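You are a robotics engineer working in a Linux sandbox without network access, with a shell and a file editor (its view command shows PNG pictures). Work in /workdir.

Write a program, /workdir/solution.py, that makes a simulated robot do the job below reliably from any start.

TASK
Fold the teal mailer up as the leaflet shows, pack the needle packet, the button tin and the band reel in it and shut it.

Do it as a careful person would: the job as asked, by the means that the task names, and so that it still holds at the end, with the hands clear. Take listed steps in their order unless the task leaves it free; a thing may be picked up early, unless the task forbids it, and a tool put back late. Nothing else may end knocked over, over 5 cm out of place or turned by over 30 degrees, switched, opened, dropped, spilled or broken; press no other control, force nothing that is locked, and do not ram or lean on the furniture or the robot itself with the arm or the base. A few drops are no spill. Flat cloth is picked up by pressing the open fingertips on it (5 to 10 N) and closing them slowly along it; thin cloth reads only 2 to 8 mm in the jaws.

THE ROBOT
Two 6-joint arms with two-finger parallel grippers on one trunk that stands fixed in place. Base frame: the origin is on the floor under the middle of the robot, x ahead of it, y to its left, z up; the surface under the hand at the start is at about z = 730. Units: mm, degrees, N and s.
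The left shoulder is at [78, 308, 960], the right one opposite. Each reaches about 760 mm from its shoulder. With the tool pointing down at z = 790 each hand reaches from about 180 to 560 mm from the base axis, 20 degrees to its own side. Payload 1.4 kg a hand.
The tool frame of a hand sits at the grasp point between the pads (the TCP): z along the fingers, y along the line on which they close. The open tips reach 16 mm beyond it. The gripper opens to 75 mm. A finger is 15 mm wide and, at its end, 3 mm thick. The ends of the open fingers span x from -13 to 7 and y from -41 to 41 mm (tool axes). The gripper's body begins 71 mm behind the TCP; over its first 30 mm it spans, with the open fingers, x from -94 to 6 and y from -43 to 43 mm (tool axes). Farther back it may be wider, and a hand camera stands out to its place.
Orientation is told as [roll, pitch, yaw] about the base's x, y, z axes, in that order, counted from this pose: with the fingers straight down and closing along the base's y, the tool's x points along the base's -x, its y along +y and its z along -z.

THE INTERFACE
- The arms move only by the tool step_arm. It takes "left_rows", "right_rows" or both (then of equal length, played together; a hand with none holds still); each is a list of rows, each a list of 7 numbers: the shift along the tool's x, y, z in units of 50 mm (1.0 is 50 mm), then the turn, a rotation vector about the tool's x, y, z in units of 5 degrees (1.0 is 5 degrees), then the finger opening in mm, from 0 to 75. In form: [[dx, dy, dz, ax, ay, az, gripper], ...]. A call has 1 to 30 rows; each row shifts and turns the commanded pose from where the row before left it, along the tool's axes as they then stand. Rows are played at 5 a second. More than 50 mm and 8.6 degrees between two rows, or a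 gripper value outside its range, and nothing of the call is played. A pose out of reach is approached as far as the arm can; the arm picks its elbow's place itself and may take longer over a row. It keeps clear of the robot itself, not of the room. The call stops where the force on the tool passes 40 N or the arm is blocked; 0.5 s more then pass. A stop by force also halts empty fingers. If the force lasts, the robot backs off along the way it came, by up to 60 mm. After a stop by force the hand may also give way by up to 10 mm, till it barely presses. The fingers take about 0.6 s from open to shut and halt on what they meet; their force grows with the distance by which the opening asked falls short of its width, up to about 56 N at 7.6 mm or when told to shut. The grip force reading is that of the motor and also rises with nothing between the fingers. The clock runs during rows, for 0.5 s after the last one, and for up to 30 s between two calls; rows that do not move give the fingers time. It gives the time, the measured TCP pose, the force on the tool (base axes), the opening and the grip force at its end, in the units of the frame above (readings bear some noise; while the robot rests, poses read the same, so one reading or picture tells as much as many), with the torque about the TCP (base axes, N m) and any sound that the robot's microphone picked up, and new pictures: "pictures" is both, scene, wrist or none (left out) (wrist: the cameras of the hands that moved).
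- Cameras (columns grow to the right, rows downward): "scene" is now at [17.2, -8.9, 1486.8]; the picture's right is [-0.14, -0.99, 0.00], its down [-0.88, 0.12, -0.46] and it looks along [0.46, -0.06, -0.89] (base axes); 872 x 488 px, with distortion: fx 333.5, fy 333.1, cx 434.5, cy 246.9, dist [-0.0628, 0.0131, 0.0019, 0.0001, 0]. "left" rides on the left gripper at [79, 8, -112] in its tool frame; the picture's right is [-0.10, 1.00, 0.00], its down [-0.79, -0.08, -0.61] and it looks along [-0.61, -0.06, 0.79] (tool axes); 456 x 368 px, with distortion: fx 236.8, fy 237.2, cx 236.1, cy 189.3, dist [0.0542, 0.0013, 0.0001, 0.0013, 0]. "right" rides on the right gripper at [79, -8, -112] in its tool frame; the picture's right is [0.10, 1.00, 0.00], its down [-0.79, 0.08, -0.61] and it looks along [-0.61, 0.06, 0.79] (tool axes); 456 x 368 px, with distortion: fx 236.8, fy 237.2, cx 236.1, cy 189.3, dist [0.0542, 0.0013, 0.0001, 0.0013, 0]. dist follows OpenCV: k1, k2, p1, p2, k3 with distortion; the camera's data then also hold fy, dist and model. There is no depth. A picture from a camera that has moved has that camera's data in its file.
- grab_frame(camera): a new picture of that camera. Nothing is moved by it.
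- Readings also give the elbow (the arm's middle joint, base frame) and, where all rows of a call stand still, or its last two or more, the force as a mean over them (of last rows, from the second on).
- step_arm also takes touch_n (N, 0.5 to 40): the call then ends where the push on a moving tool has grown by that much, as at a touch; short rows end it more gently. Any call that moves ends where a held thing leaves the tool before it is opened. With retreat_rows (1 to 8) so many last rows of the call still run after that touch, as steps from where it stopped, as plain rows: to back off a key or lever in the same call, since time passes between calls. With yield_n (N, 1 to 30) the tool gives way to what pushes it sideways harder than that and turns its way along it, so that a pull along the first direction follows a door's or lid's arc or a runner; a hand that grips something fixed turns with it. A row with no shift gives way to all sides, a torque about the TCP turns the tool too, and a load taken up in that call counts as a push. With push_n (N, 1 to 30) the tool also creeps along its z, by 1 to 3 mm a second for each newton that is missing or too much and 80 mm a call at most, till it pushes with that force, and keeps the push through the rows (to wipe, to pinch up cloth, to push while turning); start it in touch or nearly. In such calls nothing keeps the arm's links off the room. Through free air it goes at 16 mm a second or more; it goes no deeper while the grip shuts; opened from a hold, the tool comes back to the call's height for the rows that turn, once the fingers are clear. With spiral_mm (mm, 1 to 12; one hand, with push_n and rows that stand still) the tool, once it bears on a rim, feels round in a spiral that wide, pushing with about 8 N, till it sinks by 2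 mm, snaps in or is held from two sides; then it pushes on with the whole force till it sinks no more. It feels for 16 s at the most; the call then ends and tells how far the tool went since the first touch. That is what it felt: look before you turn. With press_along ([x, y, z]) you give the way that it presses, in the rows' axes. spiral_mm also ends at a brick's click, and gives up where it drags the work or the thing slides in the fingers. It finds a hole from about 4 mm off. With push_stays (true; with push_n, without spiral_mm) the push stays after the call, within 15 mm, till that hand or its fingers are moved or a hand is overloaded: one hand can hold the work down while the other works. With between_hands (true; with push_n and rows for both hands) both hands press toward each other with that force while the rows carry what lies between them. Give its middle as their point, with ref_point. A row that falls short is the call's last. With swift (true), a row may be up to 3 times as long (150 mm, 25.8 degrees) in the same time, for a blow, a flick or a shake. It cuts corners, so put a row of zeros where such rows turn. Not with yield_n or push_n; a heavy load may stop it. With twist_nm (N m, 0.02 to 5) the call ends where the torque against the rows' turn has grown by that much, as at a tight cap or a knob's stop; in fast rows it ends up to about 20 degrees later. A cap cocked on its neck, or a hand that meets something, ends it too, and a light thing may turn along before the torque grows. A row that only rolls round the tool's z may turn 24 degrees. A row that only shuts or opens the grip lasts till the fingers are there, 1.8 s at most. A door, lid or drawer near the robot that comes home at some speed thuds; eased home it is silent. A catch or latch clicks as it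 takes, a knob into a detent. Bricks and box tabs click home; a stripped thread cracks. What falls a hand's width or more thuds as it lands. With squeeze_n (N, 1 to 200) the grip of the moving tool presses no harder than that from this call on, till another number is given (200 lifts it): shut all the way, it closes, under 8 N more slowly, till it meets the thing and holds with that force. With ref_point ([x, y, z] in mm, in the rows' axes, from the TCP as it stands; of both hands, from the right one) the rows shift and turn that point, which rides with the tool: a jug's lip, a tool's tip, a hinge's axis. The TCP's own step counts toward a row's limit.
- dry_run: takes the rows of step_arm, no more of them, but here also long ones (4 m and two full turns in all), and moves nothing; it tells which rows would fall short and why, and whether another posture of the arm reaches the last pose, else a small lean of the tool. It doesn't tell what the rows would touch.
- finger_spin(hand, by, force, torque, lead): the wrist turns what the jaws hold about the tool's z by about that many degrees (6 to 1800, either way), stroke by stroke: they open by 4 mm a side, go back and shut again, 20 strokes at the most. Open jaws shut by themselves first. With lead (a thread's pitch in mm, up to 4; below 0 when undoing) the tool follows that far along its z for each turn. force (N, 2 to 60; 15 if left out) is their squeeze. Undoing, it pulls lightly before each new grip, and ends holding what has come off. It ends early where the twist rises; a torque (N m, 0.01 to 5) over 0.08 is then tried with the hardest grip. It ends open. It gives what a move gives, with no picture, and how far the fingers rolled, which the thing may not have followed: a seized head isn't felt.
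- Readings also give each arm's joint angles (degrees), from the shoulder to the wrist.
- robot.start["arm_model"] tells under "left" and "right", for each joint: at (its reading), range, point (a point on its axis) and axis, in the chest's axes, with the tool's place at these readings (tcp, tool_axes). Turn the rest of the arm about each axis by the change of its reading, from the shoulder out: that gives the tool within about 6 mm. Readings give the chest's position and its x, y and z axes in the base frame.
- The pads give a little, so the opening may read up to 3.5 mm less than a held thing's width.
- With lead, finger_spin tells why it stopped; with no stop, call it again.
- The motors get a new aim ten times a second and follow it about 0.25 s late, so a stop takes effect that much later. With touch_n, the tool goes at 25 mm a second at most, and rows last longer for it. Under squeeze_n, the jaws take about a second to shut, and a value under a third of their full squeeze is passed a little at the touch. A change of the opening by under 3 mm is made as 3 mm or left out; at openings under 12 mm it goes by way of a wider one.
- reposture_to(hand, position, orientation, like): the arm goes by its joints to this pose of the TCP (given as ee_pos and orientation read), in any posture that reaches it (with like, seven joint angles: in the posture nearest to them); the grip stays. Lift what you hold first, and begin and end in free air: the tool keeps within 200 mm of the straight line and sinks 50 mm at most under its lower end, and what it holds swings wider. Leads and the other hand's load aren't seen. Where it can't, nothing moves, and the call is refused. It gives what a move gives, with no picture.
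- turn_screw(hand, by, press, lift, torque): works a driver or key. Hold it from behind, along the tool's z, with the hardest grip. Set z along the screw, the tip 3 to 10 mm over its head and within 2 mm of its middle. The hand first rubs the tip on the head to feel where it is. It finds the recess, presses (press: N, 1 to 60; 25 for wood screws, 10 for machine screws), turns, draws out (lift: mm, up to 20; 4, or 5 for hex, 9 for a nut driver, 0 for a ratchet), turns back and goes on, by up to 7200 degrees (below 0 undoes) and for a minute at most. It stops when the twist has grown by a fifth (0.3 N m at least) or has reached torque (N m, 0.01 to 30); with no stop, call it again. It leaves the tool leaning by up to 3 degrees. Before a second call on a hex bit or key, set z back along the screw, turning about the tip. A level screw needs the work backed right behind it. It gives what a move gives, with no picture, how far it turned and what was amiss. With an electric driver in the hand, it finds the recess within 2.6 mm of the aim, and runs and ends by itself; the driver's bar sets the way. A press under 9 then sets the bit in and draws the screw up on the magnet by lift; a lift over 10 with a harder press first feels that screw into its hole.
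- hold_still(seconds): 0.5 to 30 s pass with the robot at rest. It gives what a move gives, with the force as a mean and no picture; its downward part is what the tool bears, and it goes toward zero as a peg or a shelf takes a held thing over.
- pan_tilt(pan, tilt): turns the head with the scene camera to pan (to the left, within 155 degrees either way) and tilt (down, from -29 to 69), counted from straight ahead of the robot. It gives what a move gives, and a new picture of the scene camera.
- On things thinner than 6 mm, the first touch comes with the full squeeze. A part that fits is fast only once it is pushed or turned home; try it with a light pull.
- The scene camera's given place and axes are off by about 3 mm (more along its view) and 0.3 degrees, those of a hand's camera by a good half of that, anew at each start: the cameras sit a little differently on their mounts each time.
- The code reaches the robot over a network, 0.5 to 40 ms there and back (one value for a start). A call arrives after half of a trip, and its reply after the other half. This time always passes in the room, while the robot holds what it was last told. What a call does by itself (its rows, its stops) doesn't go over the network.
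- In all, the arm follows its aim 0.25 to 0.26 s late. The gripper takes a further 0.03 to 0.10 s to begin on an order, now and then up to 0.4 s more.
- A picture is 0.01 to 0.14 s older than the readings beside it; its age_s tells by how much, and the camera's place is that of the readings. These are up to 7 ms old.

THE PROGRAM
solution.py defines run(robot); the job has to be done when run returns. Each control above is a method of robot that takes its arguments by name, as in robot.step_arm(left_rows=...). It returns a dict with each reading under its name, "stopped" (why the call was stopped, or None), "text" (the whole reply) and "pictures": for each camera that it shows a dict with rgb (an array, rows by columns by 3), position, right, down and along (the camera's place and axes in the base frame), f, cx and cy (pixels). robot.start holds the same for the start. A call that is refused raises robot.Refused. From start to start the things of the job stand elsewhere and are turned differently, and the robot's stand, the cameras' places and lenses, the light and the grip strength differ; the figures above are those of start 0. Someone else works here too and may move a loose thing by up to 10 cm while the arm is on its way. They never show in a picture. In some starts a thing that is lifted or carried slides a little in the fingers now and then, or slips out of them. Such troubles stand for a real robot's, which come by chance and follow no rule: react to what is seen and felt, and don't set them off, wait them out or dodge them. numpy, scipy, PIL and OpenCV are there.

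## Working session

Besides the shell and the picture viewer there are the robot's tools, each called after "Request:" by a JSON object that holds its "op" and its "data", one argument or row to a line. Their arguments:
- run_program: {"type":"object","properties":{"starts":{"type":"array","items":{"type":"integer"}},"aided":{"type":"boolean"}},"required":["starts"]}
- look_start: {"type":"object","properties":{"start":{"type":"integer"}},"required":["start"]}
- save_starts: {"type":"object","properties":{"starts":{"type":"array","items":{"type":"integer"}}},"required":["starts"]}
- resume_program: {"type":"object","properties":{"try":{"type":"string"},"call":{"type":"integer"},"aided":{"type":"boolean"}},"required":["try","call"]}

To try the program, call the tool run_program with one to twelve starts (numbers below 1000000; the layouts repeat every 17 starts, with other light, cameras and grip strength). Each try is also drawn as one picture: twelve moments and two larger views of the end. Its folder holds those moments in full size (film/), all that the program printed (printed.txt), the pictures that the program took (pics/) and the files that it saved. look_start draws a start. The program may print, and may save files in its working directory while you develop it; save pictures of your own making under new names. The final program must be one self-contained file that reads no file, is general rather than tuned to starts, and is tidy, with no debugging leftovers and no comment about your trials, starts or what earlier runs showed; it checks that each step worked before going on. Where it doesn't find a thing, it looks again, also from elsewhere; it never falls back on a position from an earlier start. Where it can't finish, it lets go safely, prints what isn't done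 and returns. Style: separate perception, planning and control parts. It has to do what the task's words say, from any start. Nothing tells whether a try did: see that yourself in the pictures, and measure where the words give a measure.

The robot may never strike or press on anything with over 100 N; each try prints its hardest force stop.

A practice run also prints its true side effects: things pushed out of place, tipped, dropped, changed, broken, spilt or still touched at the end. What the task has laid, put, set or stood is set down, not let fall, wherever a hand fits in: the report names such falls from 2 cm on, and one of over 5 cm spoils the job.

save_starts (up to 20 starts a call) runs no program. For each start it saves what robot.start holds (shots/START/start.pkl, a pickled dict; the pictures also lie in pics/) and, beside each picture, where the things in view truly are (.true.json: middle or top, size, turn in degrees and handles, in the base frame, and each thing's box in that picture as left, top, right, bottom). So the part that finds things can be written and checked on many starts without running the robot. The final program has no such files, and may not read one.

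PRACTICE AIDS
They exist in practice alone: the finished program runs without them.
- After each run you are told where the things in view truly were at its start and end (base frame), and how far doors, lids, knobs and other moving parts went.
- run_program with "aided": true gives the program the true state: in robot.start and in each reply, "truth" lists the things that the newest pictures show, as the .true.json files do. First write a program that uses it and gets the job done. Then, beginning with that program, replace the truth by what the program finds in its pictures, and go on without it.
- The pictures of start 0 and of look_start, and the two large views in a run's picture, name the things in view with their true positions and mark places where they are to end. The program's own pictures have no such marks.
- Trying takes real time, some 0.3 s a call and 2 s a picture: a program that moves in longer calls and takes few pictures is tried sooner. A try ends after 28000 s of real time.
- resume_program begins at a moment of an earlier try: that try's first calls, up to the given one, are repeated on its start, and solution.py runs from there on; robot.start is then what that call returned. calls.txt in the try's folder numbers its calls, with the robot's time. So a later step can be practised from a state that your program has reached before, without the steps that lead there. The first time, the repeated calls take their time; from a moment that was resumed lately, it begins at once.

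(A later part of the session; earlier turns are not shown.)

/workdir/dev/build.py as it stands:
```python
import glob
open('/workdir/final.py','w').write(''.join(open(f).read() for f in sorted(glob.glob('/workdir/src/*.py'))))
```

```bash
cd /workdir; cat src/g_job.py
```

```text
# ------------------------------------------------------------------------------ the job

class Job:
    """The stages of the job.  Each one looks at what is there and may be begun again after a failure."""

    def __init__(self, rig):
        self.rig = rig
        self.sightings, self.blanks = [], []
        self.things, self.packed, self.taken_out = [], [], 0
        self.foot, self.lead = 900.0, RIGHT

    def stages(self):
        return [("find the mailer and calibrate the arms", self.survey),
                ("put the blank in place", self.place_blank),
                ("fold the back wall up", self.back_wall),
                ("fold the front wall up", self.front_wall),
                *[(f"fold the {NAME[side]} {wall} ear in", functools.partial(self.ear, side, wall))
                  for wall in ("front", "back") for side in SIDES],
                *[(f"roll the {NAME[side]} side wall over", functools.partial(self.side_wall, side)) for side in SIDES],
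                ("pack the needle packet, the button tin and the band reel", self.pack),
                ("fold the tuck flap", self.tuck),
                *[(f"fold the {NAME[side]} wing", functools.partial(self.wing, side)) for side in SIDES],
                ("shut the lid", self.shut)]

    def find_blank(self):
        for pan in (0, 25, -25):
            self.rig.turn_head(pan)
            view = self.rig.view()
            blank = search_mailer(view, Mailer(x=400.0), range(-180, 180, 6), 300)
            blank = fit_mailer([view], blank, {"x": 20, "y": 20, "yaw": 10})[0]
            if agreement([view], fit_mailer([view], blank, {"x": 8, "y": 8, "z": 15, "yaw": 2})[0])[1] > 0.55:
                self.rig.turn_head(0)
                self.rig.mailer, self.foot = blank, leaflet_foot(view, blank)
                return
        raise Failed("the flat mailer is nowhere to be seen")

    def survey(self):
        go_home(self.rig)
        self.find_blank()
        self.calibrate(8)

    def calibrate(self, count):
        """Show the flat blank to all three cameras and work out how the arms and cameras truly stand."""
        rig, number = self.rig, len(self.blanks)
        views = [rig.view()]
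        for side in SIDES:
            for flight in survey_poses(rig, side, self.foot, count, number):
                rig.fly(side, *flight, PAUSE, frame=ROOM)
                views.append(rig.view(side))
            go_home(rig, side)
        views.append(rig.view())
        sightings = [(number, view, *seen) for view in views for seen in [sight_blank(view, rig.mailer)] if seen]
        cameras = collections.Counter(view.shot.camera for _, view, *_ in sightings)
        require(cameras[HEAD] == 2 and min(cameras[LEFT], cameras[RIGHT]) >= count / 2, "too few pictures show the blank well")
        require(apart(sightings[0][2], sightings[-1][2]) < 6, "the mailer was moved while the arms were calibrated")
        self.sightings += sightings
        calibration, self.blanks = rig.calibration.refined(self.sightings, self.blanks + [rig.mailer])
        rig.calibrate(calibration)
        rig.mailer = self.blanks[-1]

    def find_things(self):
        """Look for the things that are not packed yet; where one is missing, look from elsewhere."""
        rig, found = self.rig, []
        wanted = collections.Counter(disc=2, packet=1) - collections.Counter(thing.kind for thing in self.packed)
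        grid = np.meshgrid(np.arange(150.0, 760, 2), np.arange(-620.0, 520, 2), indexing="ij")

        def note(view):
            for thing in filter(None, [find_packet(view, grid), *find_discs(view, grid)]):
                known = [other.place for other in found] + [rig.mailer.world(other.place) for other in self.packed]
                if (all(norm(thing.place - place) > 34 for place in known)
                        and sum(other.kind == thing.kind for other in found) < wanted[thing.kind]):
                    found.append(thing)
            return len(found) == sum(wanted.values())

        complete = note(rig.view())
        for side, way in search_poses(rig.mailer):
            if not complete:
                rig.fly(side, *route(rig, side, way), PAUSE, frame=ROOM)
                complete = note(rig.view(side)) or note(rig.view())
                go_home(rig, side)
        require(complete, "not all of the things are to be seen")
        self.things = found

    def clear_floor(self, polygons):
        """Park the things that lie on this part of the table."""
        floor = Floor(polygons)
        go_home(self.rig)
        self.find_things()
        for index, thing in enumerate(self.things):
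            if floor.room(thing.place) < thing.radius + 3:
                self.things[index] = park(self.rig, thing, self.things[:index] + self.things[index + 1:], floor) or thing
                go_home(self.rig)

    def place_blank(self):
        """Clear the table and slide the blank to where one hand can get under its lid."""
        rig = self.rig
        go_home(rig)
        look(rig)
        self.lead = RIGHT if wrap(rig.mailer.yaw + 90) < 0 else LEFT
        goal = self.first_place()
        self.clear_floor(swept(rig.mailer, goal) + WORK_ZONE)
        for _ in range(8):
            look(rig)
            if apart(rig.mailer, goal) < 14:
                break
            steps = (between(rig.mailer, goal, min(1, most / apart(rig.mailer, goal))) for most in (150, 90, 50))
            step, plan = next(((step, plan) for step in steps for plan in [plan_drag(rig, step, self.foot)] if plan),
                              (None, None))
            require(plan, "the hands cannot reach the blank to slide it")
            drag(rig, step, plan)
        require(apart(rig.mailer, goal) < 25, "the blank does not follow the fingers")
        self.clear_floor(WORK_ZONE)
        if len(self.blanks) < 2:
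            look(rig)
            self.calibrate(6)

    def first_place(self):
        return Mailer(x=float(np.clip(self.foot - 285, 312, 338)), y=-5.0 * self.lead, yaw=-90.0 - 30 * self.lead)

    def back_wall(self):
        rig, side = self.rig, self.lead
        look(rig, wall_angles("back"))
        if rig.mailer["back"] < 13:
            if apart(rig.mailer, self.first_place()) > 25:
                self.place_blank()
            start_back_wall(rig, side)
        for until in (148, 151):
            if rig.mailer["back"] < 83:
                finish_back_wall(rig, side, until)
        require(rig.mailer["back"] > 81, "the back wall does not stay upright")

    def front_wall(self):
        rig = self.rig
        look(rig, angles("back", 55, 100), wall_angles("front"))
        for until in (146, 149, 152):
            if rig.mailer["front"] < 84:
                raise_front_wall(rig, self.lead, work_pose("front wall"), until)
        require(rig.mailer["front"] > 83, "the front wall does not stay upright")

    def put_box_in_place(self, work):
        """Slide the box back if it has strayed, and set its front wall upright if that leans out."""
        rig, leaning = self.rig, self.rig.mailer["front"] < 83
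        if leaning or not well_placed(rig.mailer, work):
            side = RIGHT if rig.mailer["y"] < 0 else LEFT
            way_out = hold_front_wall(rig, side, work)
            if leaning:
                rig.wait(20)
            let_go_of_card(rig, side, 36, way_out)
            stand_by(rig)

    def fold_till(self, done, creases, hold, fold, strengths, work):
        """While one hand holds the mailer, fold with the other, more strongly each time; tells whether it is seen done."""
        rig, (side, grip) = self.rig, hold
        inspect(rig, *creases)
        for strength in strengths:
            if done():
                break
            if work:
                self.put_box_in_place(work)
            way_out = grip(rig, side)
            fold(rig, -side, strength)
            let_go_of_card(rig, side, 42, way_out)
            inspect(rig, *creases)
        return done()

    def ear(self, side, wall):
        name = part(side, wall + " ear")
        grip, work = {"front": (functools.partial(hold_front_wall, work="front ears"), None),
                      "back": (functools.partial(hold_lid, back=86), "sides")}[wall]
        require(self.fold_till(lambda: self.rig.mailer[name] > 79, ("back", "front", angles(name, -45, 110)), (-side, grip),
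                               lambda rig, side, until: fold_ear(rig, side, wall, until), (143, 149, 155), work),
                f"the {name} does not stay in")

    def side_wall(self, side):
        """A side wall that is latched stays upright, and its two tabs have clicked."""
        rig, name, clicks = self.rig, part(side, "outer"), self.rig.clicks
        self.fold_till(lambda: rig.mailer[name] > 80 and rig.clicks >= clicks + 2,
                       ("back", angles("front", 62, 94), flap_angles(side)),
                       (-side, functools.partial(hold_lid, back=90)), lambda rig, side, _: roll_flap(rig, side), range(3), "sides")
        require(rig.mailer[name] > 80, f"the {NAME[side]} side wall does not latch")
        expect(rig, flap_folds(side, *LATCHED))

    def take_stock(self):
        """Find the things that were not known to be packed, and note those of them that lie in the box.

        One that lies in the way there is taken out to be packed anew.
        """
        rig = self.rig
        go_home(rig)
        look(rig)
        self.find_things()
        inside = [(np.abs(rig.mailer.local(thing.place)[:2]) < [85, 53]).all() for thing in self.things]
        arrived = [Thing(thing.kind, rig.mailer.local(thing.place), thing.yaw - rig.mailer.yaw)
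                   for thing in itertools.compress(self.things, inside)]
        self.things = [thing for thing, packed in zip(self.things, inside) if not packed]
        for thing in arrived:
            if in_the_way(thing) and fingers_fit(thing) and self.taken_out < 3:
                self.taken_out += 1
                take_out(rig, thing)
                return self.take_stock()
            self.packed.append(thing)

    def pack(self):
        """Pack the packet, then the discs."""
        rig = self.rig
        for _ in range(10):
            self.take_stock()
            if not self.things:
                return
            self.put_box_in_place("sides")
            thing, *others = sorted(self.things, key=lambda thing: (thing.kind != "packet", -thing.place[1]))
            taken = [np.sign(other.place[0]) for other in self.packed if other.kind == "disc"]
            plan = plan_packing(rig, thing, others, [side for side in SIDES if side not in taken])
            if plan:
                pack(rig, thing, others, plan)
            elif not park(rig, thing, others, Floor(BOX_ZONE)):
                pull_nearer(rig, thing, others)
        raise Failed("not all of the things are in the box")

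    def tuck(self):
        require(self.fold_till(lambda: self.rig.mailer["tuck"] > 48, ("lid", angles("tuck", -10, 100)),
                               (LEFT, functools.partial(hold_lid, back=90, x=69, y=165, tilt=70)), fold_tuck, (108, 116), "tuck"),
                "the tuck flap does not stay folded")

    def wing(self, side):
        name = part(side, "wing")
        require(self.fold_till(lambda: self.rig.mailer[name] > 89, ("lid", "tuck", angles(name, -15, 110)),
                               (-side, functools.partial(hold_tuck, force=5)), fold_wing, (155, 161, 166), "lid"),
                f"the {name} does not stay square")

    def shut(self):
        """Crease the lid, lead its tuck flap into the box and press it home."""
        rig = self.rig
        for _ in range(7):
            inspect(rig, "back", lid_angles(-7, 91))
            if rig.mailer["lid"] > 87:
                return go_home(rig)
            if rig.mailer["lid"] > 30:
                shut_lid(rig, LEFT)
            else:
                self.put_box_in_place("lid")
                crease_lid(rig, LEFT, 68)
        raise Failed("the lid does not stay shut")


def get_clear(rig):
    """Let go, and take both hands away from the work."""
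    for arm in rig.arms.values():
        arm.pinching, arm.adrift = False, True
    rig.move({side: [To(force=NO_FORCE), *[PAUSE] * 5] for side in SIDES})
    for side, arm in rig.arms.items():
        arm.loaded = arm.loaded and arm.gap > 8
        if arm.loaded:
            put_back(rig, side)
    rig.move({side: [To(opening=min(75, arm.gap + 25) if arm.opening < arm.gap + 1 else arm.opening), PAUSE, PAUSE]
              for side, arm in rig.arms.items()}, squeeze_n=200)
    for side in SIDES:
        tip, axes = rig.tip(side, goal=True, frame=ROOM)
        for way_out in (-axes[:, 2] * 70 + Z * 20, -axes[:, 2] * 40 + Z * 20, Z * 60):
            try:
                rig.go(side, To(tip + way_out * (tip[2] < 215)), frame=ROOM)
                break
            except Failed:
                continue
    go_home(rig)


def withdraw(rig, tries=4):
    """Get clear, also if a hand catches on something on its way."""
    for _ in range(tries):
        try:
            return get_clear(rig)
        except (Failed, rig.robot.Refused) as trouble:
            print(f"{trouble} while the hands went clear")
    raise Failed("the hands cannot get clear")


def attempt(rig, stage, tries=6):
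    """Run a stage; after a failure take the hands away and begin it again."""
    for left in reversed(range(tries)):
        try:
            return stage()
        except (Failed, rig.robot.Refused) as trouble:
            print(f"{trouble}; {'trying again' if left else 'giving up'}")
            withdraw(rig)
    raise Failed("no try is left")


def run(robot):
    job = Job(Rig(robot))
    stages = job.stages()
    for number, (_, stage) in enumerate(stages):
        try:
            attempt(job.rig, stage)
        except (Failed, robot.Refused) as trouble:
            print(f"Stopped: {trouble}. Not done: " + "; ".join(name for name, _ in stages[number:]))
            return
    print("The mailer is folded, packed and shut.")
```

View /workdir/runs/090_start309/pics/000_scene.png

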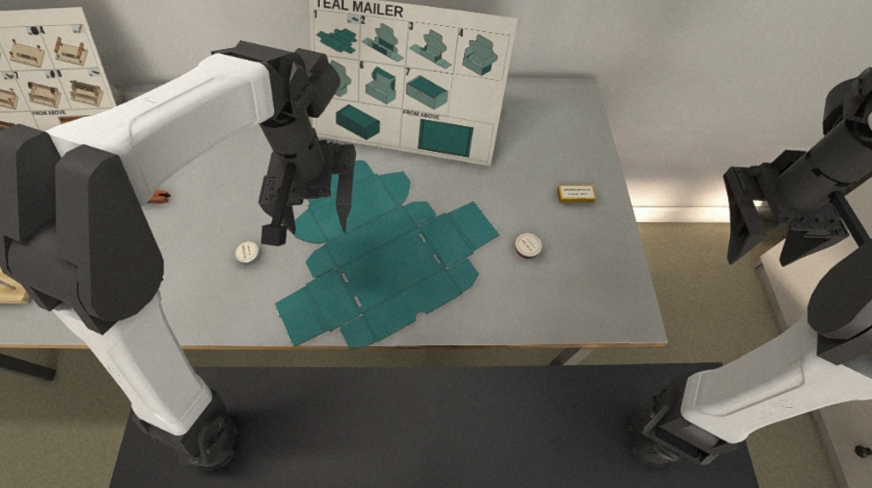

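```bash
cd /workdir; cat dev/mk.sh; cat dev/harness.py; cat dev/rp.py; cat src/c_control.py
```

```text
#!/bin/bash
# mk.sh first last [prev] [tries] [watched functions]
cd /workdir; python3 dev/build.py
cat > solution.py <<F
import sys; sys.path.insert(0,'/workdir/dev')
from harness import *
WATCH.update('$5'.split())
run=runner($1,$2,prev=${3:-None},tries=${4:-None})
F
python3 -c "import solution" && echo built
"""dev only: runs the job with logging, truth comparison and stage snapshots"""
import sys,pickle,traceback,builtins,time,copy,importlib.util,os; sys.path.insert(0,'/workdir')
import numpy as np
np.set_printoptions(precision=1,suppress=True,linewidth=200)
import final as F
_f=[None]
def Pr(*a):
    if _f[0] is None: _f[0]=open('out.txt','w')
    builtins.print(*a,file=_f[0],flush=True)
TN={'front wall':'front','back wall':'back','lid':'lid','tuck flap':'tuck'}
for h in('left','right'):
    for a,b in {'front ear':'front ear','back ear':'back ear','outer wall':'outer','wall top':'top','inner wall':'inner','lid wing':'wing'}.items(): TN[f'{h} {a}']=f'{h} {b}'
short=lambda n:''.join(w[0] for w in n.split()) if ' ' in n else n[0].upper()
def truth(r):
    v={}
    for t in r.get('truth',[]):
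        n=t['name']
        if n=='teal mailer': v.update(x=t['centre'][0],y=t['centre'][1],yaw=t['yaw'],tilt=t['tilt'])
        elif n.startswith('teal mailer ') and n[12:] in TN: v[TN[n[12:]]]=ANG(t)
        elif n in('needle packet','button tin','band reel'): v[n]=(np.array(t['centre']),t['yaw'],t['tilt'])
    return v
def ANG(t): return t.get('now',0)
FAULTS=[]; WATCH=set(); SHOW=['back','front','lid','tuck','left wing','right wing']
class Tap:
    def __init__(s,robot,n=0): s.rb=robot; s.start=robot.start; s.Refused=robot.Refused; s.log=[]; s.n=n; s.rig=None; s.true={}; s.t=0
    def __getattr__(s,name):
        def call(**k):
            watch=name=='step_arm' and any(f.name in WATCH for f in traceback.extract_stack())
            if watch: k['pictures']='scene'
            if name=='step_arm' and FAULTS:
                src=' '.join(f'{f.name}:{f.line}' for f in traceback.extract_stack() if f.filename.endswith('final.py'))
                for F_ in FAULTS:
                    if all(w in src for w in F_[0].split('&')):
                        F_[1]-=1
                        if F_[1]==0:
                            h=[x for x in('left','right') if s.rig.arms[-1 if x=='left' else 1].opening<1 and (x+'_rows' in k)!=('other' in F_ or 'hold' in F_)][0]; up=[[0,0,-.7,0,0,0,0]]*2*('high' in F_)
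                            out=[[0,0,-.6,0,0,0,30]]*2*s.rig.arms[-1 if h=='left' else 1].pinching; s.rb.step_arm(**{h+'_rows':up+[[0]*7]*len(up)+[[0]*6+[30 if out else 75]]*8+out}); s.rb.step_arm(**{h+'_rows':[[0]*6+[0]]*4+[[0,0,.7,0,0,0,0]]*len(up)}); s.n+=2; Pr(f'#{s.n} FAULT',F_[0],h)
                            A=s.rig.arms[-1 if h=='left' else 1]
                            if out:
                                dz=-60*A.chain.pose(A.motors)[1][:,2]
                                for nm in('goal','command'):
                                    p_,R_=A.chain.pose(getattr(A,nm)); setattr(A,nm,A.chain.solve(p_+dz,R_,getattr(A,nm))[0])
            r=getattr(s.rb,name)(**k); s.n+=1; s.t=r.get('time',s.t); s.true.update(truth(r))
            fr=[f for f in traceback.extract_stack()[:-1] if f.filename.endswith('final.py') and f.name not in('play','move','go','fly','view','<listcomp>','attempt','run','take','wait')]
            s.log.append(dict(n=s.n,call=name,r={a:b for a,b in r.items() if a!='text'},where=' '.join(f'{f.name}:{f.lineno}' for f in fr[-3:]),mailer=s.rig and s.rig.mailer.values))
            if watch:
                t=s.true; s.log[-1]['true']=dict(t)
                Pr(f"#{s.n} t={s.t:.0f} true ({t['x']:.0f},{t['y']:.0f},{t['yaw']:.0f}) tilt {t['tilt']:.0f}",' '.join(f"{short(n)}={t.get(n,np.nan):.0f}" for n in SHOW))
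            if r.get('stopped'): Pr(f'#{s.n} STOP',r['stopped'],s.log[-1]['where'])
            for a in r:
                if a=='heard' or ' hand' in a: Pr(f'#{s.n} NOTE',a,r[a])
            return r
        return call
def instrument(tap,verbose):
    look=F.look
    def look2(rig,*c,**k):
        try: return look(rig,*c,**k)
        finally:
            m=rig.mailer; t=tap.true; c=[k for x in c for k in([x] if isinstance(x,str) else x[0])]; who=traceback.extract_stack()[-2].name
            d=f"d({m['x']-t['x']:.0f},{m['y']-t['y']:.0f},{F.wrap(m.yaw-t['yaw']):.0f})" if 'x' in t else ''
            if who=='take_stock': d+=' things '+' '.join(f"{n.split()[1]}{m.local(t[n][0]).round()}" for n in('needle packet','button tin','band reel') if n in t)
            Pr(f"#{tap.n} {who} ({m['x']:.0f},{m['y']:.0f},{m.yaw:.0f}) {d}",' '.join(f"{short(n)}={m[n]:.0f}/{t.get(n,np.nan):.0f}" for n in F.PANELS if n in c or abs(m[n]-t.get(n,m[n]))>(11 if n[-3:] in('top','ner') else 7)))
    F.look=look2
    mv=F.Rig.move
    def move(s,paths,fingers=None,*a,**k):
        r=mv(s,paths,fingers,*a,**k); info={}
        for h in paths:
            f=(fingers or {}).get(h,0); p=s.tip(h,f)[0]; info[h]=(p,p-s.tip(h,f,True)[0],s.push(h,f),s.arms[h].gap)
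        tap.log[-1]['info']=info
        return r
    F.Rig.move=move
    def pr(*a): Pr(f'#{tap.n} >>>',*a); builtins.print(*a)
    F.print=pr
def runner(first=0,last=99,prev=None,extra=None,verbose=0,tries=None):
    """prev: run folder whose snapshot before stage `first` is resumed"""
    def run(robot):
        tap=Tap(robot); instrument(tap,verbose); snaps={}
        if prev:
            snaps=pickle.load(open(f'/workdir/runs/{prev}/snaps.pkl','rb')); tap.n,blob=snaps[first]; job=pickle.loads(blob); job.rig.robot=tap; snaps={k:v for k,v in snaps.items() if k<=first}; fresh=F.Job(F.Rig(tap)); job.__dict__={**fresh.__dict__,**job.__dict__}; job.rig.__dict__={**fresh.rig.__dict__,**job.rig.__dict__}
        else: job=F.Job(F.Rig(tap))
        tap.rig=job.rig
        def snap(i):
            job.rig.robot=None; keep=job.sightings
            if i>1: job.sightings=[]
            snaps[i]=(tap.n,pickle.dumps(job)); job.rig.robot=tap; job.sightings=keep
        try:
            for i,(name,stage) in enumerate(job.stages()):
                if first<=i<=last:
                    snap(i); Pr(f'== {i} {name} from #{tap.n} t={tap.t:.0f}'); F.attempt(job.rig,stage,*([tries] if tries else [])); snap(i+1)
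            if extra: extra(job,tap)
            if last>=14:
                tap.hold_still(seconds=30); tap.grab_frame(camera='scene'); Pr('after 30 s', ' '.join(f"{short(n)}={tap.true.get(n,np.nan):.0f}" for n in SHOW))
            Pr(f'== end #{tap.n} t={tap.t:.0f}')
        except Exception: Pr(traceback.format_exc()[-500:])
        finally:
            pickle.dump(dict(start=tap.start,log=tap.log),open('log.pkl','wb')); pickle.dump(snaps,open('snaps.pkl','wb'))
    return run
"""offline views from a run's log"""
import sys,pickle,glob; sys.path.insert(0,'/workdir/dev'); sys.path.insert(0,'/workdir')
from show import *
import harness
np.set_printoptions(precision=1,suppress=True,linewidth=200)
CAM={v:k for k,v in NAME.items()}
class Run:
    def __init__(s,name,cal=None):
        s.dir=f'/workdir/runs/{name}'; L=pickle.load(open(s.dir+'/log.pkl','rb')); s.log=L['log']; s.start=L['start']
        sn=pickle.load(open((f'/workdir/runs/{cal}' if cal else s.dir)+'/snaps.pkl','rb')); s.job=pickle.loads(sn[max(sn)][1]); s.rig=s.job.rig
        s.by={e['n']:e for e in s.log}
    def truth(s,n):
        t={}
        for e in s.log:
            if e['n']<=n: t.update(harness.truth(e['r']))
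        return t
    def mailer(s,n): return Mailer(**{k:v for k,v in s.truth(n).items() if k in PANELS or k in('x','y','yaw')})
    def view(s,n,cam=None):
        e=s.by[n]; pics=e['r']['pictures']; cam=cam or next(iter(pics))
        st=[x['r'] for x in s.log if x['n']<=n and 'left_ee_pos' in x['r']][-1:] or [s.start]
        for a in s.rig.arms.values(): a.read(st[0]); a.restart()
        class R:
            def grab_frame(_,camera): return e['r']
        s.rig.robot=R(); return s.rig.view(CAM[cam])
    def moves(s,a,b):
        for e in s.log:
            if a<=e['n']<=b:
                print(e['n'],e['where'].split()[-1] if e['where'] else '',' | '.join(f"{NAME[h][0]} {p} e{d} F{f} o{g:.0f}" for h,(p,d,f,g) in e.get('info',{}).items()),*(e['r'].get('pictures') or []))
CROP=(290,120,580,370)
if __name__=='__main__':
    r=Run(sys.argv[1]); r.moves(int(sys.argv[2]),int(sys.argv[3]))


# ------------------------------------------------------------------------------ control

To = collections.namedtuple("To", "tip axes opening force", defaults=(None,) * 4)
To.__doc__ = "A waypoint: a fingertip's place, the tool's axes, the opening and the push.  What is left out stays."
PAUSE = To()

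STIFFNESS = np.array([80.0, 80, 80, 10, 10, 10])    # N m per radian of each joint's servo
FRICTION = np.array([0.17, 0.66, 0.35, 0.2, 0.3, 0.3])    # degrees by which a moving motor trails
BACKLASH = np.array([0.13, 0, 0, 0, 0, 0])
FLEX = 0.08    # a link gives by this share of its servo's give
TRIM_LIMIT = np.array([2.0, 2, 2, 8, 8, 8])
EMPTY_GAP = 0.5    # shut fingers that read less hold nothing


class Arm:
    """One arm: where its joints stand, and what it was last told."""

    def __init__(self, start, side):
        self.side, self.name, self.chain = side, NAME[side], Chain(start, side)
        self.errors = ArmErrors(self.chain)
        self.opening, self.loaded, self.pinching = 75.0, False, False
        self.read(start)
        self.restart()

    def read(self, reply):
        roll, pitch, yaw = reply[self.name + "_orientation"]
        axes = rot(Z * yaw) @ rot(Y * pitch) @ rot(X * roll) @ FINGERS_DOWN
        self.motors = self.chain.solve(np.array(reply[self.name + "_ee_pos"], float), axes,
                                       np.array(reply[self.name + "_joint angles"], float)[JOINTS])[0]
        self.gap = float(reply[self.name + "_opening"])

    def restart(self):
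        """The robot's command starts afresh from about where the arm stands."""
        self.goal, self.command, self.adrift = self.motors, self.motors, True
        self.slide, self.trim, self.force = np.zeros(6), np.zeros(6), NO_FORCE

    @property
    def give(self):
        """Degrees by which a load holds each motor off its command."""
        return self.command - self.motors - FRICTION * self.slide

    @property
    def joints(self):
        return self.motors - BACKLASH * self.slide - FLEX * self.give

    def finger(self, finger, opening=None):
        """The end of one finger (+1, -1), or the point between both (0), in tool axes."""
        return np.array([0.0, finger * ((self.opening if opening is None else opening) / 2 + 1), TIP])

    def reach(self, p, R, seed=None):
        """The joint angles at which the TCP truly has this pose; at a joint's limit the tool may lean a little."""
        q, axes = seed, R
        for _ in range(5):
            q, error = self.errors.joints_for(p, axes, q)
            if error > 1 or norm(rot_vector(R.T @ axes)) > 15:
                break
            if self.chain.margin(q) > 1.5:
                return q
            q = q.clip(*(self.chain.range + [2.5, -2.5]).T)
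            axes = self.errors.tool_pose(q)[1]
        raise Failed(f"the {self.name} hand cannot reach {np.round(p)}")

    def leverage(self, q, lever):
        """Joint torques in N m per newton at a point that lies `lever` from the TCP."""
        p, _, points, axes = self.chain.links(q)
        return np.cross(axes, p + lever - points) / 1000

    def row(self, q, opening, force, lever):
        """The step_arm row that brings the soft joints to q while the point at `lever` exerts the force."""
        self.slide = np.clip(self.slide + (q - self.goal) / 0.15, -1, 1)
        give = (1 + FLEX) * np.degrees(self.leverage(q, lever) @ force / STIFFNESS)
        command = q + self.trim + (FRICTION + BACKLASH) * self.slide + give
        p, R = self.chain.pose(self.command)
        while True:
            p_next, R_next = self.chain.pose(command)
            shift, turn = R.T @ (p_next - p), rot_vector(R.T @ R_next)
            if norm(shift) < 49 and norm(turn) < 8.4:
                break
            command = self.command + 0.9 * (command - self.command)
        self.goal, self.command, self.opening, self.force = q, command, opening, force
        self.pinching = self.pinching and opening == 0
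        return [float(v) for v in (*(shift / 50), *(turn / 5), opening)]


class Rig:
    """Both arms and the cameras.  Waypoints count in the mailer's frame unless another is named."""

    def __init__(self, robot):
        self.robot = robot
        self.arms = {side: Arm(robot.start, side) for side in SIDES}
        self.calibration = Calibration({side: arm.chain for side, arm in self.arms.items()})
        self.mailer = Mailer(x=400.0, yaw=-90.0)
        self.clicks = 0

    def calibrate(self, calibration):
        self.calibration = calibration
        for side, arm in self.arms.items():
            arm.errors = calibration.arms[side]

    def anchor(self, *sides):
        """In free air, tell an arm its pose outright if a call that ended early has left its command in doubt."""
        for arm in (self.arms[side] for side in sides if self.arms[side].adrift):
            p, R = arm.chain.pose(arm.command)
            R = R @ FINGERS_DOWN
            turns = np.degrees([np.arctan2(R[2, 1], R[2, 2]), -np.arcsin(R[2, 0]), np.arctan2(R[1, 0], R[0, 0])])
            self.take(self.robot.reposture_to(hand=arm.name, position=p.tolist(), orientation=turns.tolist(),
                                              like=np.insert(arm.command, 2, 0).tolist()))
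            arm.adrift = False

    def turn_head(self, pan):
        self.take(self.robot.pan_tilt(pan=pan, tilt=62))

    def view(self, camera=HEAD):
        """A new picture, with its camera's true pose and with the arms masked."""
        picture = self.robot.grab_frame(camera=NAME[camera])["pictures"][NAME[camera]]
        position, axes = told_pose(picture)
        if camera == HEAD:
            shot = Shot(HEAD, None, (position, axes))
        else:
            p, R = self.arms[camera].chain.pose(self.arms[camera].motors)
            shot = Shot(camera, self.arms[camera].joints, (R.T @ (position - p), R.T @ axes))
        view = View(picture, *self.calibration.camera_pose(shot))
        view.shot = shot
        if camera == HEAD:
            view.hide_hull(PLATFORM_HULL)
        for side, arm in self.arms.items():
            view.hide_gripper(*arm.errors.tool_pose(arm.joints), arm.gap)
            if side != camera:
                centres, radii = arm.errors.spheres(arm.joints, arm.gap)
                view.hide(centres[FINGER_SPHERES:], radii[FINGER_SPHERES:] + 7)
        return view

    def tip(self, side, finger=0, goal=False, frame=None):
        """Where a fingertip is (or is meant to be), and the tool's axes."""
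        arm, frame = self.arms[side], frame or self.mailer
        p, R = arm.errors.tool_pose(arm.goal if goal else arm.joints)
        return frame.local(p + R @ arm.finger(finger)), frame.axes.T @ R

    def push(self, side, finger=0):
        """The force that a fingertip exerts, from how far the motors trail their command."""
        arm = self.arms[side]
        leverage = arm.leverage(arm.joints, arm.errors.tool_pose(arm.joints)[1] @ arm.finger(finger))
        torque = np.radians(arm.give) * STIFFNESS
        weight = 1 / (np.radians(FRICTION + 0.15) * STIFFNESS)
        return np.linalg.lstsq(leverage * weight[:, None], torque * weight, rcond=None)[0] @ self.mailer.axes

    def steps(self, side, path, finger, frame, step, by_joints):
        """The path cut into rows: (joints, opening, force, lever) each."""
        arm = self.arms[side]
        tip, axes = self.tip(side, finger, True, frame)
        now, q, rows = To(tip, axes, arm.opening, arm.force @ frame.axes), arm.goal, []
        for way in path:
            moves = way.tip is not None or way.axes is not None or (finger and way.opening is not None)
            way = To(*[old if new is None else np.asarray(new, float) for old, new in zip(now, way)])
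            turn = rot_vector(now.axes.T @ way.axes)
            count = max(1, norm(way.tip - now.tip) / step, norm(turn) / 6.5, norm(way.force - now.force) / 1.5,
                        abs(way.opening - now.opening) / 15 * abs(finger))
            if by_joints:
                R = frame.axes @ way.axes
                q_from, q_to = q, arm.reach(frame.world(way.tip) - R @ arm.finger(finger, way.opening), R)
                count = max(count, np.abs(q_to - q_from).max() / 4.5)
            for u in np.linspace(0, 1, int(np.ceil(count - 1e-3)) + 1)[1:]:
                opening = float(now.opening + (way.opening - now.opening) * (u if finger else 1))
                R = frame.axes @ now.axes @ rot(turn * u)
                lever = R @ arm.finger(finger, opening)
                if by_joints:
                    q = q_from + (q_to - q_from) * u
                elif moves:
                    q = arm.reach(frame.world(now.tip + (way.tip - now.tip) * u) - lever, R, q)
                rows.append((q, opening, frame.axes @ (now.force + (way.force - now.force) * u), lever))
            now = way
        return rows

    def move(self, paths, fingers=None, frame=None, step=20.0, by_joints=False, trim=None, **options):
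        """Play paths (side: waypoints) together.

        `fingers` tells which fingertip the waypoints mean.  `trim` is the share of the present
        joint error to add to the command from now on; without it, earlier trim fades out.
        """
        plan = {side: self.steps(side, path, (fingers or {}).get(side, 0), frame or self.mailer, step, by_joints)
                for side, path in paths.items()}
        count = max(map(len, plan.values()))
        trims = {}
        for side, rows in plan.items():
            arm = self.arms[side]
            rows += rows[-1:] * (count - len(rows))
            final = np.zeros(6) if trim is None else arm.trim + trim * (arm.goal - arm.joints)
            trims[side] = np.linspace(arm.trim, final.clip(-TRIM_LIMIT, TRIM_LIMIT), count + 1)[1:]
        return self.play(plan, trims, options)

    def play(self, plan, trims, options, tries=3):
        count = len(next(iter(plan.values())))
        for first in range(0, count, 30):
            rows, told = collections.defaultdict(list), collections.defaultdict(list)
            for (side, steps), index in itertools.product(plan.items(), range(first, min(count, first + 30))):
                arm = self.arms[side]
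                arm.trim = trims[side][index]
                rows[arm.name + "_rows"].append(arm.row(*steps[index]))
                told[arm].append((arm.goal, arm.command, arm.force))
            reply = self.take(self.robot.step_arm(**rows, **options))
            if reply["stopped"]:
                return self.after_stop(reply["stopped"], plan, options, first, tries)
            short = re.search(r"(left|right) hand[^\n]*?row (\d+)", "\n".join(
                f"{key} {value}" for key, value in reply.items() if key.startswith(("left hand", "right hand"))))
            if short:
                for arm, states in told.items():
                    arm.goal, arm.command, arm.force, arm.adrift = *states[int(short[2]) - 1], True
                raise Failed(f"the {short[1]} hand fell short")
            self.check_pinches()

    def check_pinches(self):
        for arm in self.arms.values():
            if arm.pinching and arm.gap < EMPTY_GAP:
                raise Failed(f"the card slipped out of the {arm.name} hand")

    def after_stop(self, reason, plan, options, first, tries):
        """A grip that slid along the card ends a call too: then go on from there.  Other stops fail."""
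        resting = {side: (arm.goal, arm.opening, arm.force, arm.errors.tool_pose(arm.goal)[1] @ arm.finger(0))
                   for side, arm in self.arms.items() if side not in plan}
        for arm in self.arms.values():
            arm.restart()
        if "left the tool" not in reason or not tries or any(arm.loaded for arm in self.arms.values()):
            raise Failed(reason)
        self.check_pinches()
        apart = sum(np.array([norm(step[0] - self.arms[side].joints) for step in steps[first:first + 30]])
                    for side, steps in plan.items())
        first += int(apart.argmin())
        plan = {side: steps[first:first + 1] * 2 + steps[first:] for side, steps in plan.items()}
        count = len(next(iter(plan.values())))
        plan.update({side: [step] * count for side, step in resting.items()})
        return self.play(plan, {side: np.zeros((count, 6)) for side in plan}, options, tries - 1)

    def go(self, side, *path, finger=0, **options):
        return self.move({side: path}, {side: finger}, **options)

    def fly(self, side, *path, **options):
        """Go through free air, by the joints."""
        return self.go(side, *path, step=35.0, by_joints=True, **options)

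    def wait(self, seconds):
        return self.take(self.robot.hold_still(seconds=seconds))

    def take(self, reply):
        for arm in self.arms.values():
            arm.read(reply)
        self.clicks += str(reply.get("heard", "")).count("click")
        return reply
```

```bash
cd /workdir; cat src/d_planning.py; cat runs/090_start309/calls.txt | head -70
```

```text
# ----------------------------------------------------------------------------- planning

# Between which distances ahead of the robot the arms reach well for each kind of work on the box.
REACH = {"front wall": (427, 447), "front ears": (402, 418), "sides": (381, 401), "tuck": (374, 386), "lid": (363, 398)}


def work_pose(work):
    return Mailer(x=float(np.mean(REACH[work])), yaw=-90.0)


def well_placed(mailer, work):
    return REACH[work][0] <= mailer["x"] <= REACH[work][1] and apart(mailer, work_pose(work).but(x=mailer["x"])) < 26


def home(side):
    return To(at(side, 400, 340, 230), aim(side, 0, 10), 75, NO_FORCE)


def radial(side, point):
    """Heading, in the room's frame, and distance of a base-frame point from this side's shoulder."""
    ahead, inward = point[0] - 60, 300 + side * point[1]
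    return np.degrees(np.arctan2(inward, ahead)), np.hypot(ahead, inward)


def body_clearance(centres, radii):
    """Distance of an arm's spheres from the robot's own platform, shoulders and mast."""
    x, y, z = centres.T
    platform = np.hypot(np.maximum(x - PLATFORM_EDGE, 0), np.maximum(z - PLATFORM_TOP, 0)) - radii
    shoulder = np.where(z < 1010, np.hypot(x - 60, np.abs(y) - 300) - radii - 60, np.inf)[:-4]
    return min(platform.min(), shoulder.min(), (np.hypot(x, y) - radii - 40).min())


def leaflet_clearance(centres, radii, foot):
    return (foot - 15 + 0.3 * (centres[:, 2] - TABLE) - centres[:, 0] - radii).min()


def mailer_clearance(centres, radii, mailer):
    """Distance of an arm's spheres from the nearest of the mailer's panels."""
    gaps = []
    for (R, t), outline in zip(panel_frames(mailer.folds).values(), OUTLINES):
        points = (mailer.local(centres) - t) @ R
        edges, offsets = (np.roll(outline, -1, 0) - outline)[:, :2], points[:, None, :2] - outline[:, :2]
        along = ((offsets * edges).sum(2) / (edges ** 2).sum(1)).clip(0, 1)
        sides = edges[:, 0] * offsets[..., 1] - edges[:, 1] * offsets[..., 0]
        outside = (sides > 0).any(1) & (sides < 0).any(1)
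        beside = np.linalg.norm(offsets - along[..., None] * edges, axis=2).min(1) * outside
        gaps.append((np.hypot(beside, points[:, 2]) - radii).min())
    return min(gaps) - HALF_CARD


def risk(rig, side, path):
    """How much a flight along these waypoints (room's frame) comes too near the mailer or the robot's body."""
    try:
        spheres = [rig.arms[side].errors.spheres(q, opening) for q, opening, *_ in rig.steps(side, path, 0, ROOM, 15.0, True)]
    except Failed:
        return np.inf
    return sum(max(0, 15 - min(mailer_clearance(*s, rig.mailer), body_clearance(*s) + 10)) ** 2 for s in spheres)


def route(rig, side, way):
    """Waypoints in the room's frame for a flight to `way`: direct, or with the detour that keeps clearest of the mailer."""
    def detours(end):
        x, y, z = end.tip
        outside = side * max(side * x, side * ROOM.local(rig.mailer.origin)[0] + 215)
        return [To(np.array(tip), end.axes) for tip in ((outside, y, max(z, 90)), (outside, y - 40, z + 50), (x, y, z + 110))]

    if risk(rig, side, [way]) == 0:
        return [way]
    here = To(*rig.tip(side, goal=True, frame=ROOM))
    return min([[way]] + [[via, way] for end in (here, way) for via in detours(end)], key=functools.partial(risk, rig, side))


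def posture(rig, side, way, clearance=10):
    """The joint angles for a waypoint if the arm takes it with ease, else None."""
    arm, R = rig.arms[side], ROOM.axes @ way.axes
    try:
        q = arm.reach(ROOM.world(way.tip) - R[:, 2] * TIP, R)
    except Failed:
        return None
    easy = arm.chain.margin(q) > 8 and q[2] > 20 and body_clearance(*arm.errors.spheres(q, way.opening)) > clearance
    return q if easy else None


def survey_poses(rig, side, foot, count, seed):
    """Flights to poses from which the hand's camera sees the blank, in postures as unlike as may be."""
    arm, target, found = rig.arms[side], ROOM.local(rig.mailer.world([0, 50, 0])), []

    def free(q, height):
        centres, radii = arm.errors.spheres(q, 75)
        return (leaflet_clearance(centres, radii, foot) > 15 and (centres[:, 2] - radii).min() > TABLE + height
                and body_clearance(centres, radii) > 8 and (side * centres[:, 1]).max() < 190)

    def direct(a, b):
        return all(free(q, 30) for q in np.linspace(a, b, 9)[1:-1])

    rest = posture(rig, side, home(side))
    low, high = [-20, 0, -95, -70, -70, 210], [125, 62, 135, 70, 70, 330]
    for heading, tilt, roll, dx, dy, distance in np.random.default_rng(seed).uniform(low, high, (700, 6)):
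        axes = aim(side, heading, tilt, roll)
        along = axes @ [-0.61, 0, 0.79]
        way = To(target + [dx, dy, 0] - along * distance + axes @ [-79, 0, 128], axes, 75)
        q = posture(rig, side, way) if along[2] < -0.5 and 45 < way.tip[2] < 210 else None
        if q is not None and free(q, 42) and direct(rest, q):
            found.append((q, way))
    scale, chosen = np.array([1.5, 1.5, 1, 1.5, 1.5, 0.5]), []
    for _ in range(min(count, len(found))):
        others = [q for q, _ in chosen] or [np.mean([q for q, _ in found], 0)]
        chosen.append(max(found, key=lambda option: min(norm((option[0] - q) * scale) for q in others)))
    chosen.sort(key=lambda option: option[0][5])
    return [[way] if direct(before, q) else [home(side), way]
            for before, (q, way) in zip([rest] + [q for q, _ in chosen], chosen)]


def search_poses(mailer):
    """Hands and poses in the room's frame from which to look over the table and into the box, if that stands."""
    over_box = [(side, To(ROOM.local(mailer.world(at(side, 60, -22, 115))), rot(X * 17) @ aim(side, 90, 5))) for side in SIDES]
    over_table = [(side, To(at(side, 310, ahead, 150), aim(side, heading, 5)))
                  for side in SIDES for ahead, heading in ((330, 40), (430, 0), (300, -50))]
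    return over_table + over_box * int(mailer["front"] > 45)


def between(a, b, share):
    """The mailer's pose on its way from a to b."""
    x, y, _ = a.origin + share * (b.origin - a.origin)
    return a.but(x=x, y=y, yaw=a.yaw + share * wrap(b.yaw - a.yaw))


def apart(a, b):
    """About how far the mailer's outer parts lie from each other in two poses."""
    return norm(a.origin - b.origin) + 2.5 * abs(wrap(a.yaw - b.yaw))


NEAREST_PRESS = 295.0    # nearer to the robot than this, the table may end
DRAG_POINTS = [(0, -90), (0, 0), (0, 85), (0, 245)] + [(side * x, y) for side in SIDES for x, y in
                                                        ((185, 0), (120, 0), (55, -85), (55, 85), (55, 180))]


def plan_drag(rig, goal, foot):
    """For each hand the flat point that it presses and its axes, to slide the blank to the goal; or None."""
    poses = [between(rig.mailer, goal, share) for share in (0, 0.5, 1)]
    options = {side: [] for side in SIDES}
    for side, point, swing in itertools.product(SIDES, DRAG_POINTS, (0, 55, -40)):
        spots = [pose.world([*point, 3]) for pose in poses]
        heading, distance = radial(side, spots[1])
        axes = aim(side, heading + swing, np.interp(distance, [400, 620], [18, 45]))
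        if min(spot[0] for spot in spots) < NEAREST_PRESS or (swing and distance > 480):
            continue
        joints = [posture(rig, side, To(ROOM.local(spot + Z * up), axes, 0), 32)
                  for spot, up in zip(spots + spots[::2], (0, 0, 0, 50, 50))]
        if all(q is not None for q in joints):
            spheres = [rig.arms[side].errors.spheres(q, 0) for q in joints[:3]]
            if min(leaflet_clearance(*s, foot) for s in spheres) > 0:
                options[side].append((np.array([*point, 3.0]), axes, spheres, 0.4 * abs(swing) + 0.7 * max(0, distance - 420)))

    def merit(pair):
        (a, _, spheres_a, cost_a), (b, _, spheres_b, cost_b) = pair
        gap = min((np.linalg.norm(ca[:, None] - cb, axis=2) - ra[:, None] - rb).min()
                  for (ca, ra), (cb, rb) in zip(spheres_a, spheres_b))
        return min(norm(a - b), 320) - cost_a - cost_b if gap > 30 and norm(a - b) > 140 else -np.inf

    best = max(itertools.product(*options.values()), key=merit, default=None)
    return None if best is None or merit(best) == -np.inf else {side: o[:2] for side, o in zip(SIDES, best)}


class Floor:
    """The part of the table that has to be free of things: a map of the distance from it."""

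    CELL = 5.0

    def __init__(self, polygons):
        self.grid = table_grid(self.CELL)
        free = np.ones(self.grid[0].shape, np.uint8)
        for polygon in polygons:
            cv2.fillConvexPoly(free, self.cells(polygon)[:, ::-1].copy(), 0)
        self.distance = cv2.distanceTransform(free, cv2.DIST_L2, 5) * self.CELL

    def cells(self, points):
        return ((np.asarray(points)[..., :2] - [self.grid[0][0, 0], self.grid[1][0, 0]]) / self.CELL).round().astype(np.int32)

    def room(self, point):
        return self.distance[tuple(np.clip(self.cells(point), 0, np.array(self.distance.shape) - 1))]


def swept(mailer, goal):
    """Base-frame outlines of the flat blank on its way to the goal."""
    return [between(mailer, goal, share).world(outline) for share in np.linspace(0, 1, 12) for outline in OUTLINES]


WORK_ZONE = [np.array([(150, -245), (640, -245), (640, 245), (150, 245)]),
             np.array([(385, -330), (480, -330), (480, 330), (385, 330)])]
BOX_ZONE = [np.array([(150, -150), (640, -150), (640, 150), (150, 150)])]


def grasp_headings(thing, side):
    """Headings in the room's frame with which the jaws can take the thing, the easiest first."""
    heading, _ = radial(side, thing.place)
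    if thing.kind == "packet":
        heading += wrap(side * thing.yaw - heading, 180)
        return [heading, wrap(heading + 180)]
    return [heading + turn for turn in (0, 30, -30, 60, -60, 90)]


HOVER = 100.0    # from this height the hand comes down on a thing


def grip_height(axes):
    """How high over its floor the fingers' end takes a thing."""
    return 3 + 6 * abs(axes[2, 0])


def can_handle(rig, side, place, axes, others, margin=10):
    """Whether the open hand can go down to this place, clear of the other things and by this margin of the box."""
    joints = [posture(rig, side, To(ROOM.local(place) + Z * up, axes, 75)) for up in (5, HOVER)]
    if any(q is None for q in joints):
        return False
    (centres, radii), above = (rig.arms[side].errors.spheres(q, 75) for q in joints)
    if rig.mailer["back"] > 45 and min(mailer_clearance(centres, radii, rig.mailer), mailer_clearance(*above, rig.mailer)) < margin:
        return False
    low = centres[:, 2] - radii < TABLE + THING_HEIGHT + 4
    return all((np.linalg.norm((centres - other.place)[low, :2], axis=1) - radii[low]).min() > other.radius
               for other in others)


def plan_grasp(rig, thing, others, tilts=(10, 20, -10, 33, -22, 45), sides=SIDES):
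    """The hand, heading and tilt with which to take the thing, or None."""
    for side in sorted(sides, key=lambda side: side * thing.place[1]):
        for margin, tilt, heading in itertools.product((10, -5), tilts, grasp_headings(thing, side)):
            if can_handle(rig, side, thing.place, aim(side, heading, tilt), others, margin):
                return side, heading, tilt
    return None


PACKING_TILT = {"packet": 31, "disc": 10}
SLOT_PITCH = 45.0


def in_the_way(thing):
    """Whether a thing, given in the mailer's frame, lies where a disc or a wing of the lid has to go."""
    if thing.kind == "packet":
        return abs(thing.place[0]) + 0.6 * abs(wrap(thing.yaw - 90, 180)) > 13
    return abs(thing.place[0]) > SLOT_PITCH + 8


def fingers_fit(thing):
    """Whether the fingers find room round a thing in the box, which is given in the mailer's frame."""
    if thing.kind == "packet":
        return abs(thing.place[0]) < 45 and abs(wrap(thing.yaw - 90, 180)) < 25
    return -9 < thing.place[1] < 22


def plan_packing(rig, thing, others, free_slots):
    """The hand, heading and tilt with which the thing can go into the box, and its slot there; or None.

    The packet lies across the middle (slot 0) with a disc on either side of it.
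    """
    for side in sorted(SIDES, key=lambda side: side * thing.place[1]):
        if thing.kind == "packet":
            slot, tilts = 0, (PACKING_TILT["packet"],)
        else:
            slot, tilts = (side, (PACKING_TILT["disc"], 18, 0, -10)) if side in free_slots else (-side, (25,))
        grasp = plan_grasp(rig, thing, others, tilts, (side,))
        if grasp:
            return (*grasp, slot)
    return None


def plan_parking(rig, side, thing, tilt, others, floor):
    """A free place out of the way where this hand can set the thing down, and the heading for it; or None."""
    widest = max([330.0] + [-side * other.place[1] for other in (thing, *others) if abs(other.place[1]) < 430])
    places = [np.array([x, -side * y, TABLE]) for x in range(315, 570, 15) for y in np.arange(widest, 200, -15)]
    places = [p for p in places if floor.room(p) > thing.radius + 12
              and all(norm(p - other.place) > thing.radius + other.radius + 35 for other in others)]
    for place in sorted(places, key=lambda p: 0.15 * norm(p - thing.place) - min(floor.room(p), 65)):
        for swing in (0, 30):
            heading = radial(side, place)[0] + swing
            if all(can_handle(rig, side, place, aim(side, heading, t), others) for t in (tilt, PACKING_TILT[thing.kind])):
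                return place, heading
    return None


def plan_pull(rig, thing, others):
    """The hand, its axes and its way, with which to rake in a thing that lies too far off for the jaws; or None."""
    side = RIGHT if thing.place[1] < 0 else LEFT
    heading, _ = radial(side, thing.place)
    outward = rot(Z * side * heading) @ X
    for tilt in (10, 20, 35, 50):
        behind = thing.place + outward * (thing.extent(outward) + 16 + THING_HEIGHT * np.tan(np.radians(tilt)))
        places, axes = (behind, behind - outward * 100), aim(side, heading, tilt)
        if all(can_handle(rig, side, place, axes, others) for place in places):
            return side, axes, places
    return None


def plan_carry(rig, side, places, headings, tilt, others):
    """Waypoints in the room's frame from one place to another, low over the table: straight, or bent round the box."""
    (start, end), shares = ROOM.local(places), np.linspace(0, 1, 7)

    def path(corner):
        track = [(1 - u) ** 2 * start + 2 * u * (1 - u) * corner + u ** 2 * end for u in shares]
        crowded = any(norm(ROOM.local(other.place) - spot) < 115 for other in others for spot in track)
        return [To(spot + Z * (36 if crowded else 22), aim(side, np.interp(u, [0, 1], headings), tilt))
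                for spot, u in zip(track, shares)]

    corners = [(start + end) / 2] + [at(side, max(side * start[0], 290), end[1] - short, 0) for short in (0, 50)]
    return min(map(path, corners), key=functools.partial(risk, rig, side))
1 2.4 s step_arm
2 3.1 s reposture_to
3 3.9 s reposture_to
4 4.9 s pan_tilt
5 5.0 s grab_frame
6 6.7 s pan_tilt
7 6.7 s grab_frame
8 12.7 s step_arm
9 12.7 s grab_frame
10 16.3 s step_arm
11 16.3 s grab_frame
12 21.3 s step_arm
13 21.3 s grab_frame
14 27.7 s step_arm
15 27.7 s grab_frame
16 31.1 s step_arm
17 31.1 s grab_frame
18 34.1 s step_arm
19 34.1 s grab_frame
20 37.3 s step_arm
21 37.3 s grab_frame
22 42.3 s step_arm
23 42.3 s grab_frame
24 48.5 s step_arm
25 54.4 s step_arm
26 54.5 s grab_frame
27 58.0 s step_arm
28 58.0 s grab_frame
29 63.6 s step_arm
30 63.6 s grab_frame
31 70.2 s step_arm
32 71.4 s step_arm
33 71.4 s grab_frame
34 74.7 s step_arm
35 74.7 s grab_frame
36 78.3 s step_arm
37 78.3 s grab_frame
38 80.8 s step_arm
39 80.9 s grab_frame
40 84.3 s step_arm
41 84.3 s grab_frame
42 90.3 s step_arm
43 90.3 s grab_frame
44 96.0 s step_arm
45 97.2 s step_arm
46 97.9 s step_arm
47 98.7 s step_arm
48 99.4 s step_arm
49 100.1 s reposture_to
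50 100.9 s reposture_to
51 101.6 s step_arm
52 102.7 s pan_tilt
53 102.7 s grab_frame
54 104.4 s pan_tilt
55 104.5 s grab_frame
56 110.5 s step_arm
57 110.5 s grab_frame
58 114.1 s step_arm
59 114.1 s grab_frame
60 119.1 s step_arm
61 119.1 s grab_frame
62 125.5 s step_arm
63 125.5 s grab_frame
64 128.9 s step_arm
65 128.9 s grab_frame
66 131.9 s step_arm
67 131.9 s grab_frame
68 135.1 s step_arm
69 135.1 s grab_frame
70 140.1 s step_arm
```

```bash
cd /workdir; cp solution.py /workdir/dev/solution_090.py; dev/mk.sh 0 0 None 1
```

```text
built
```

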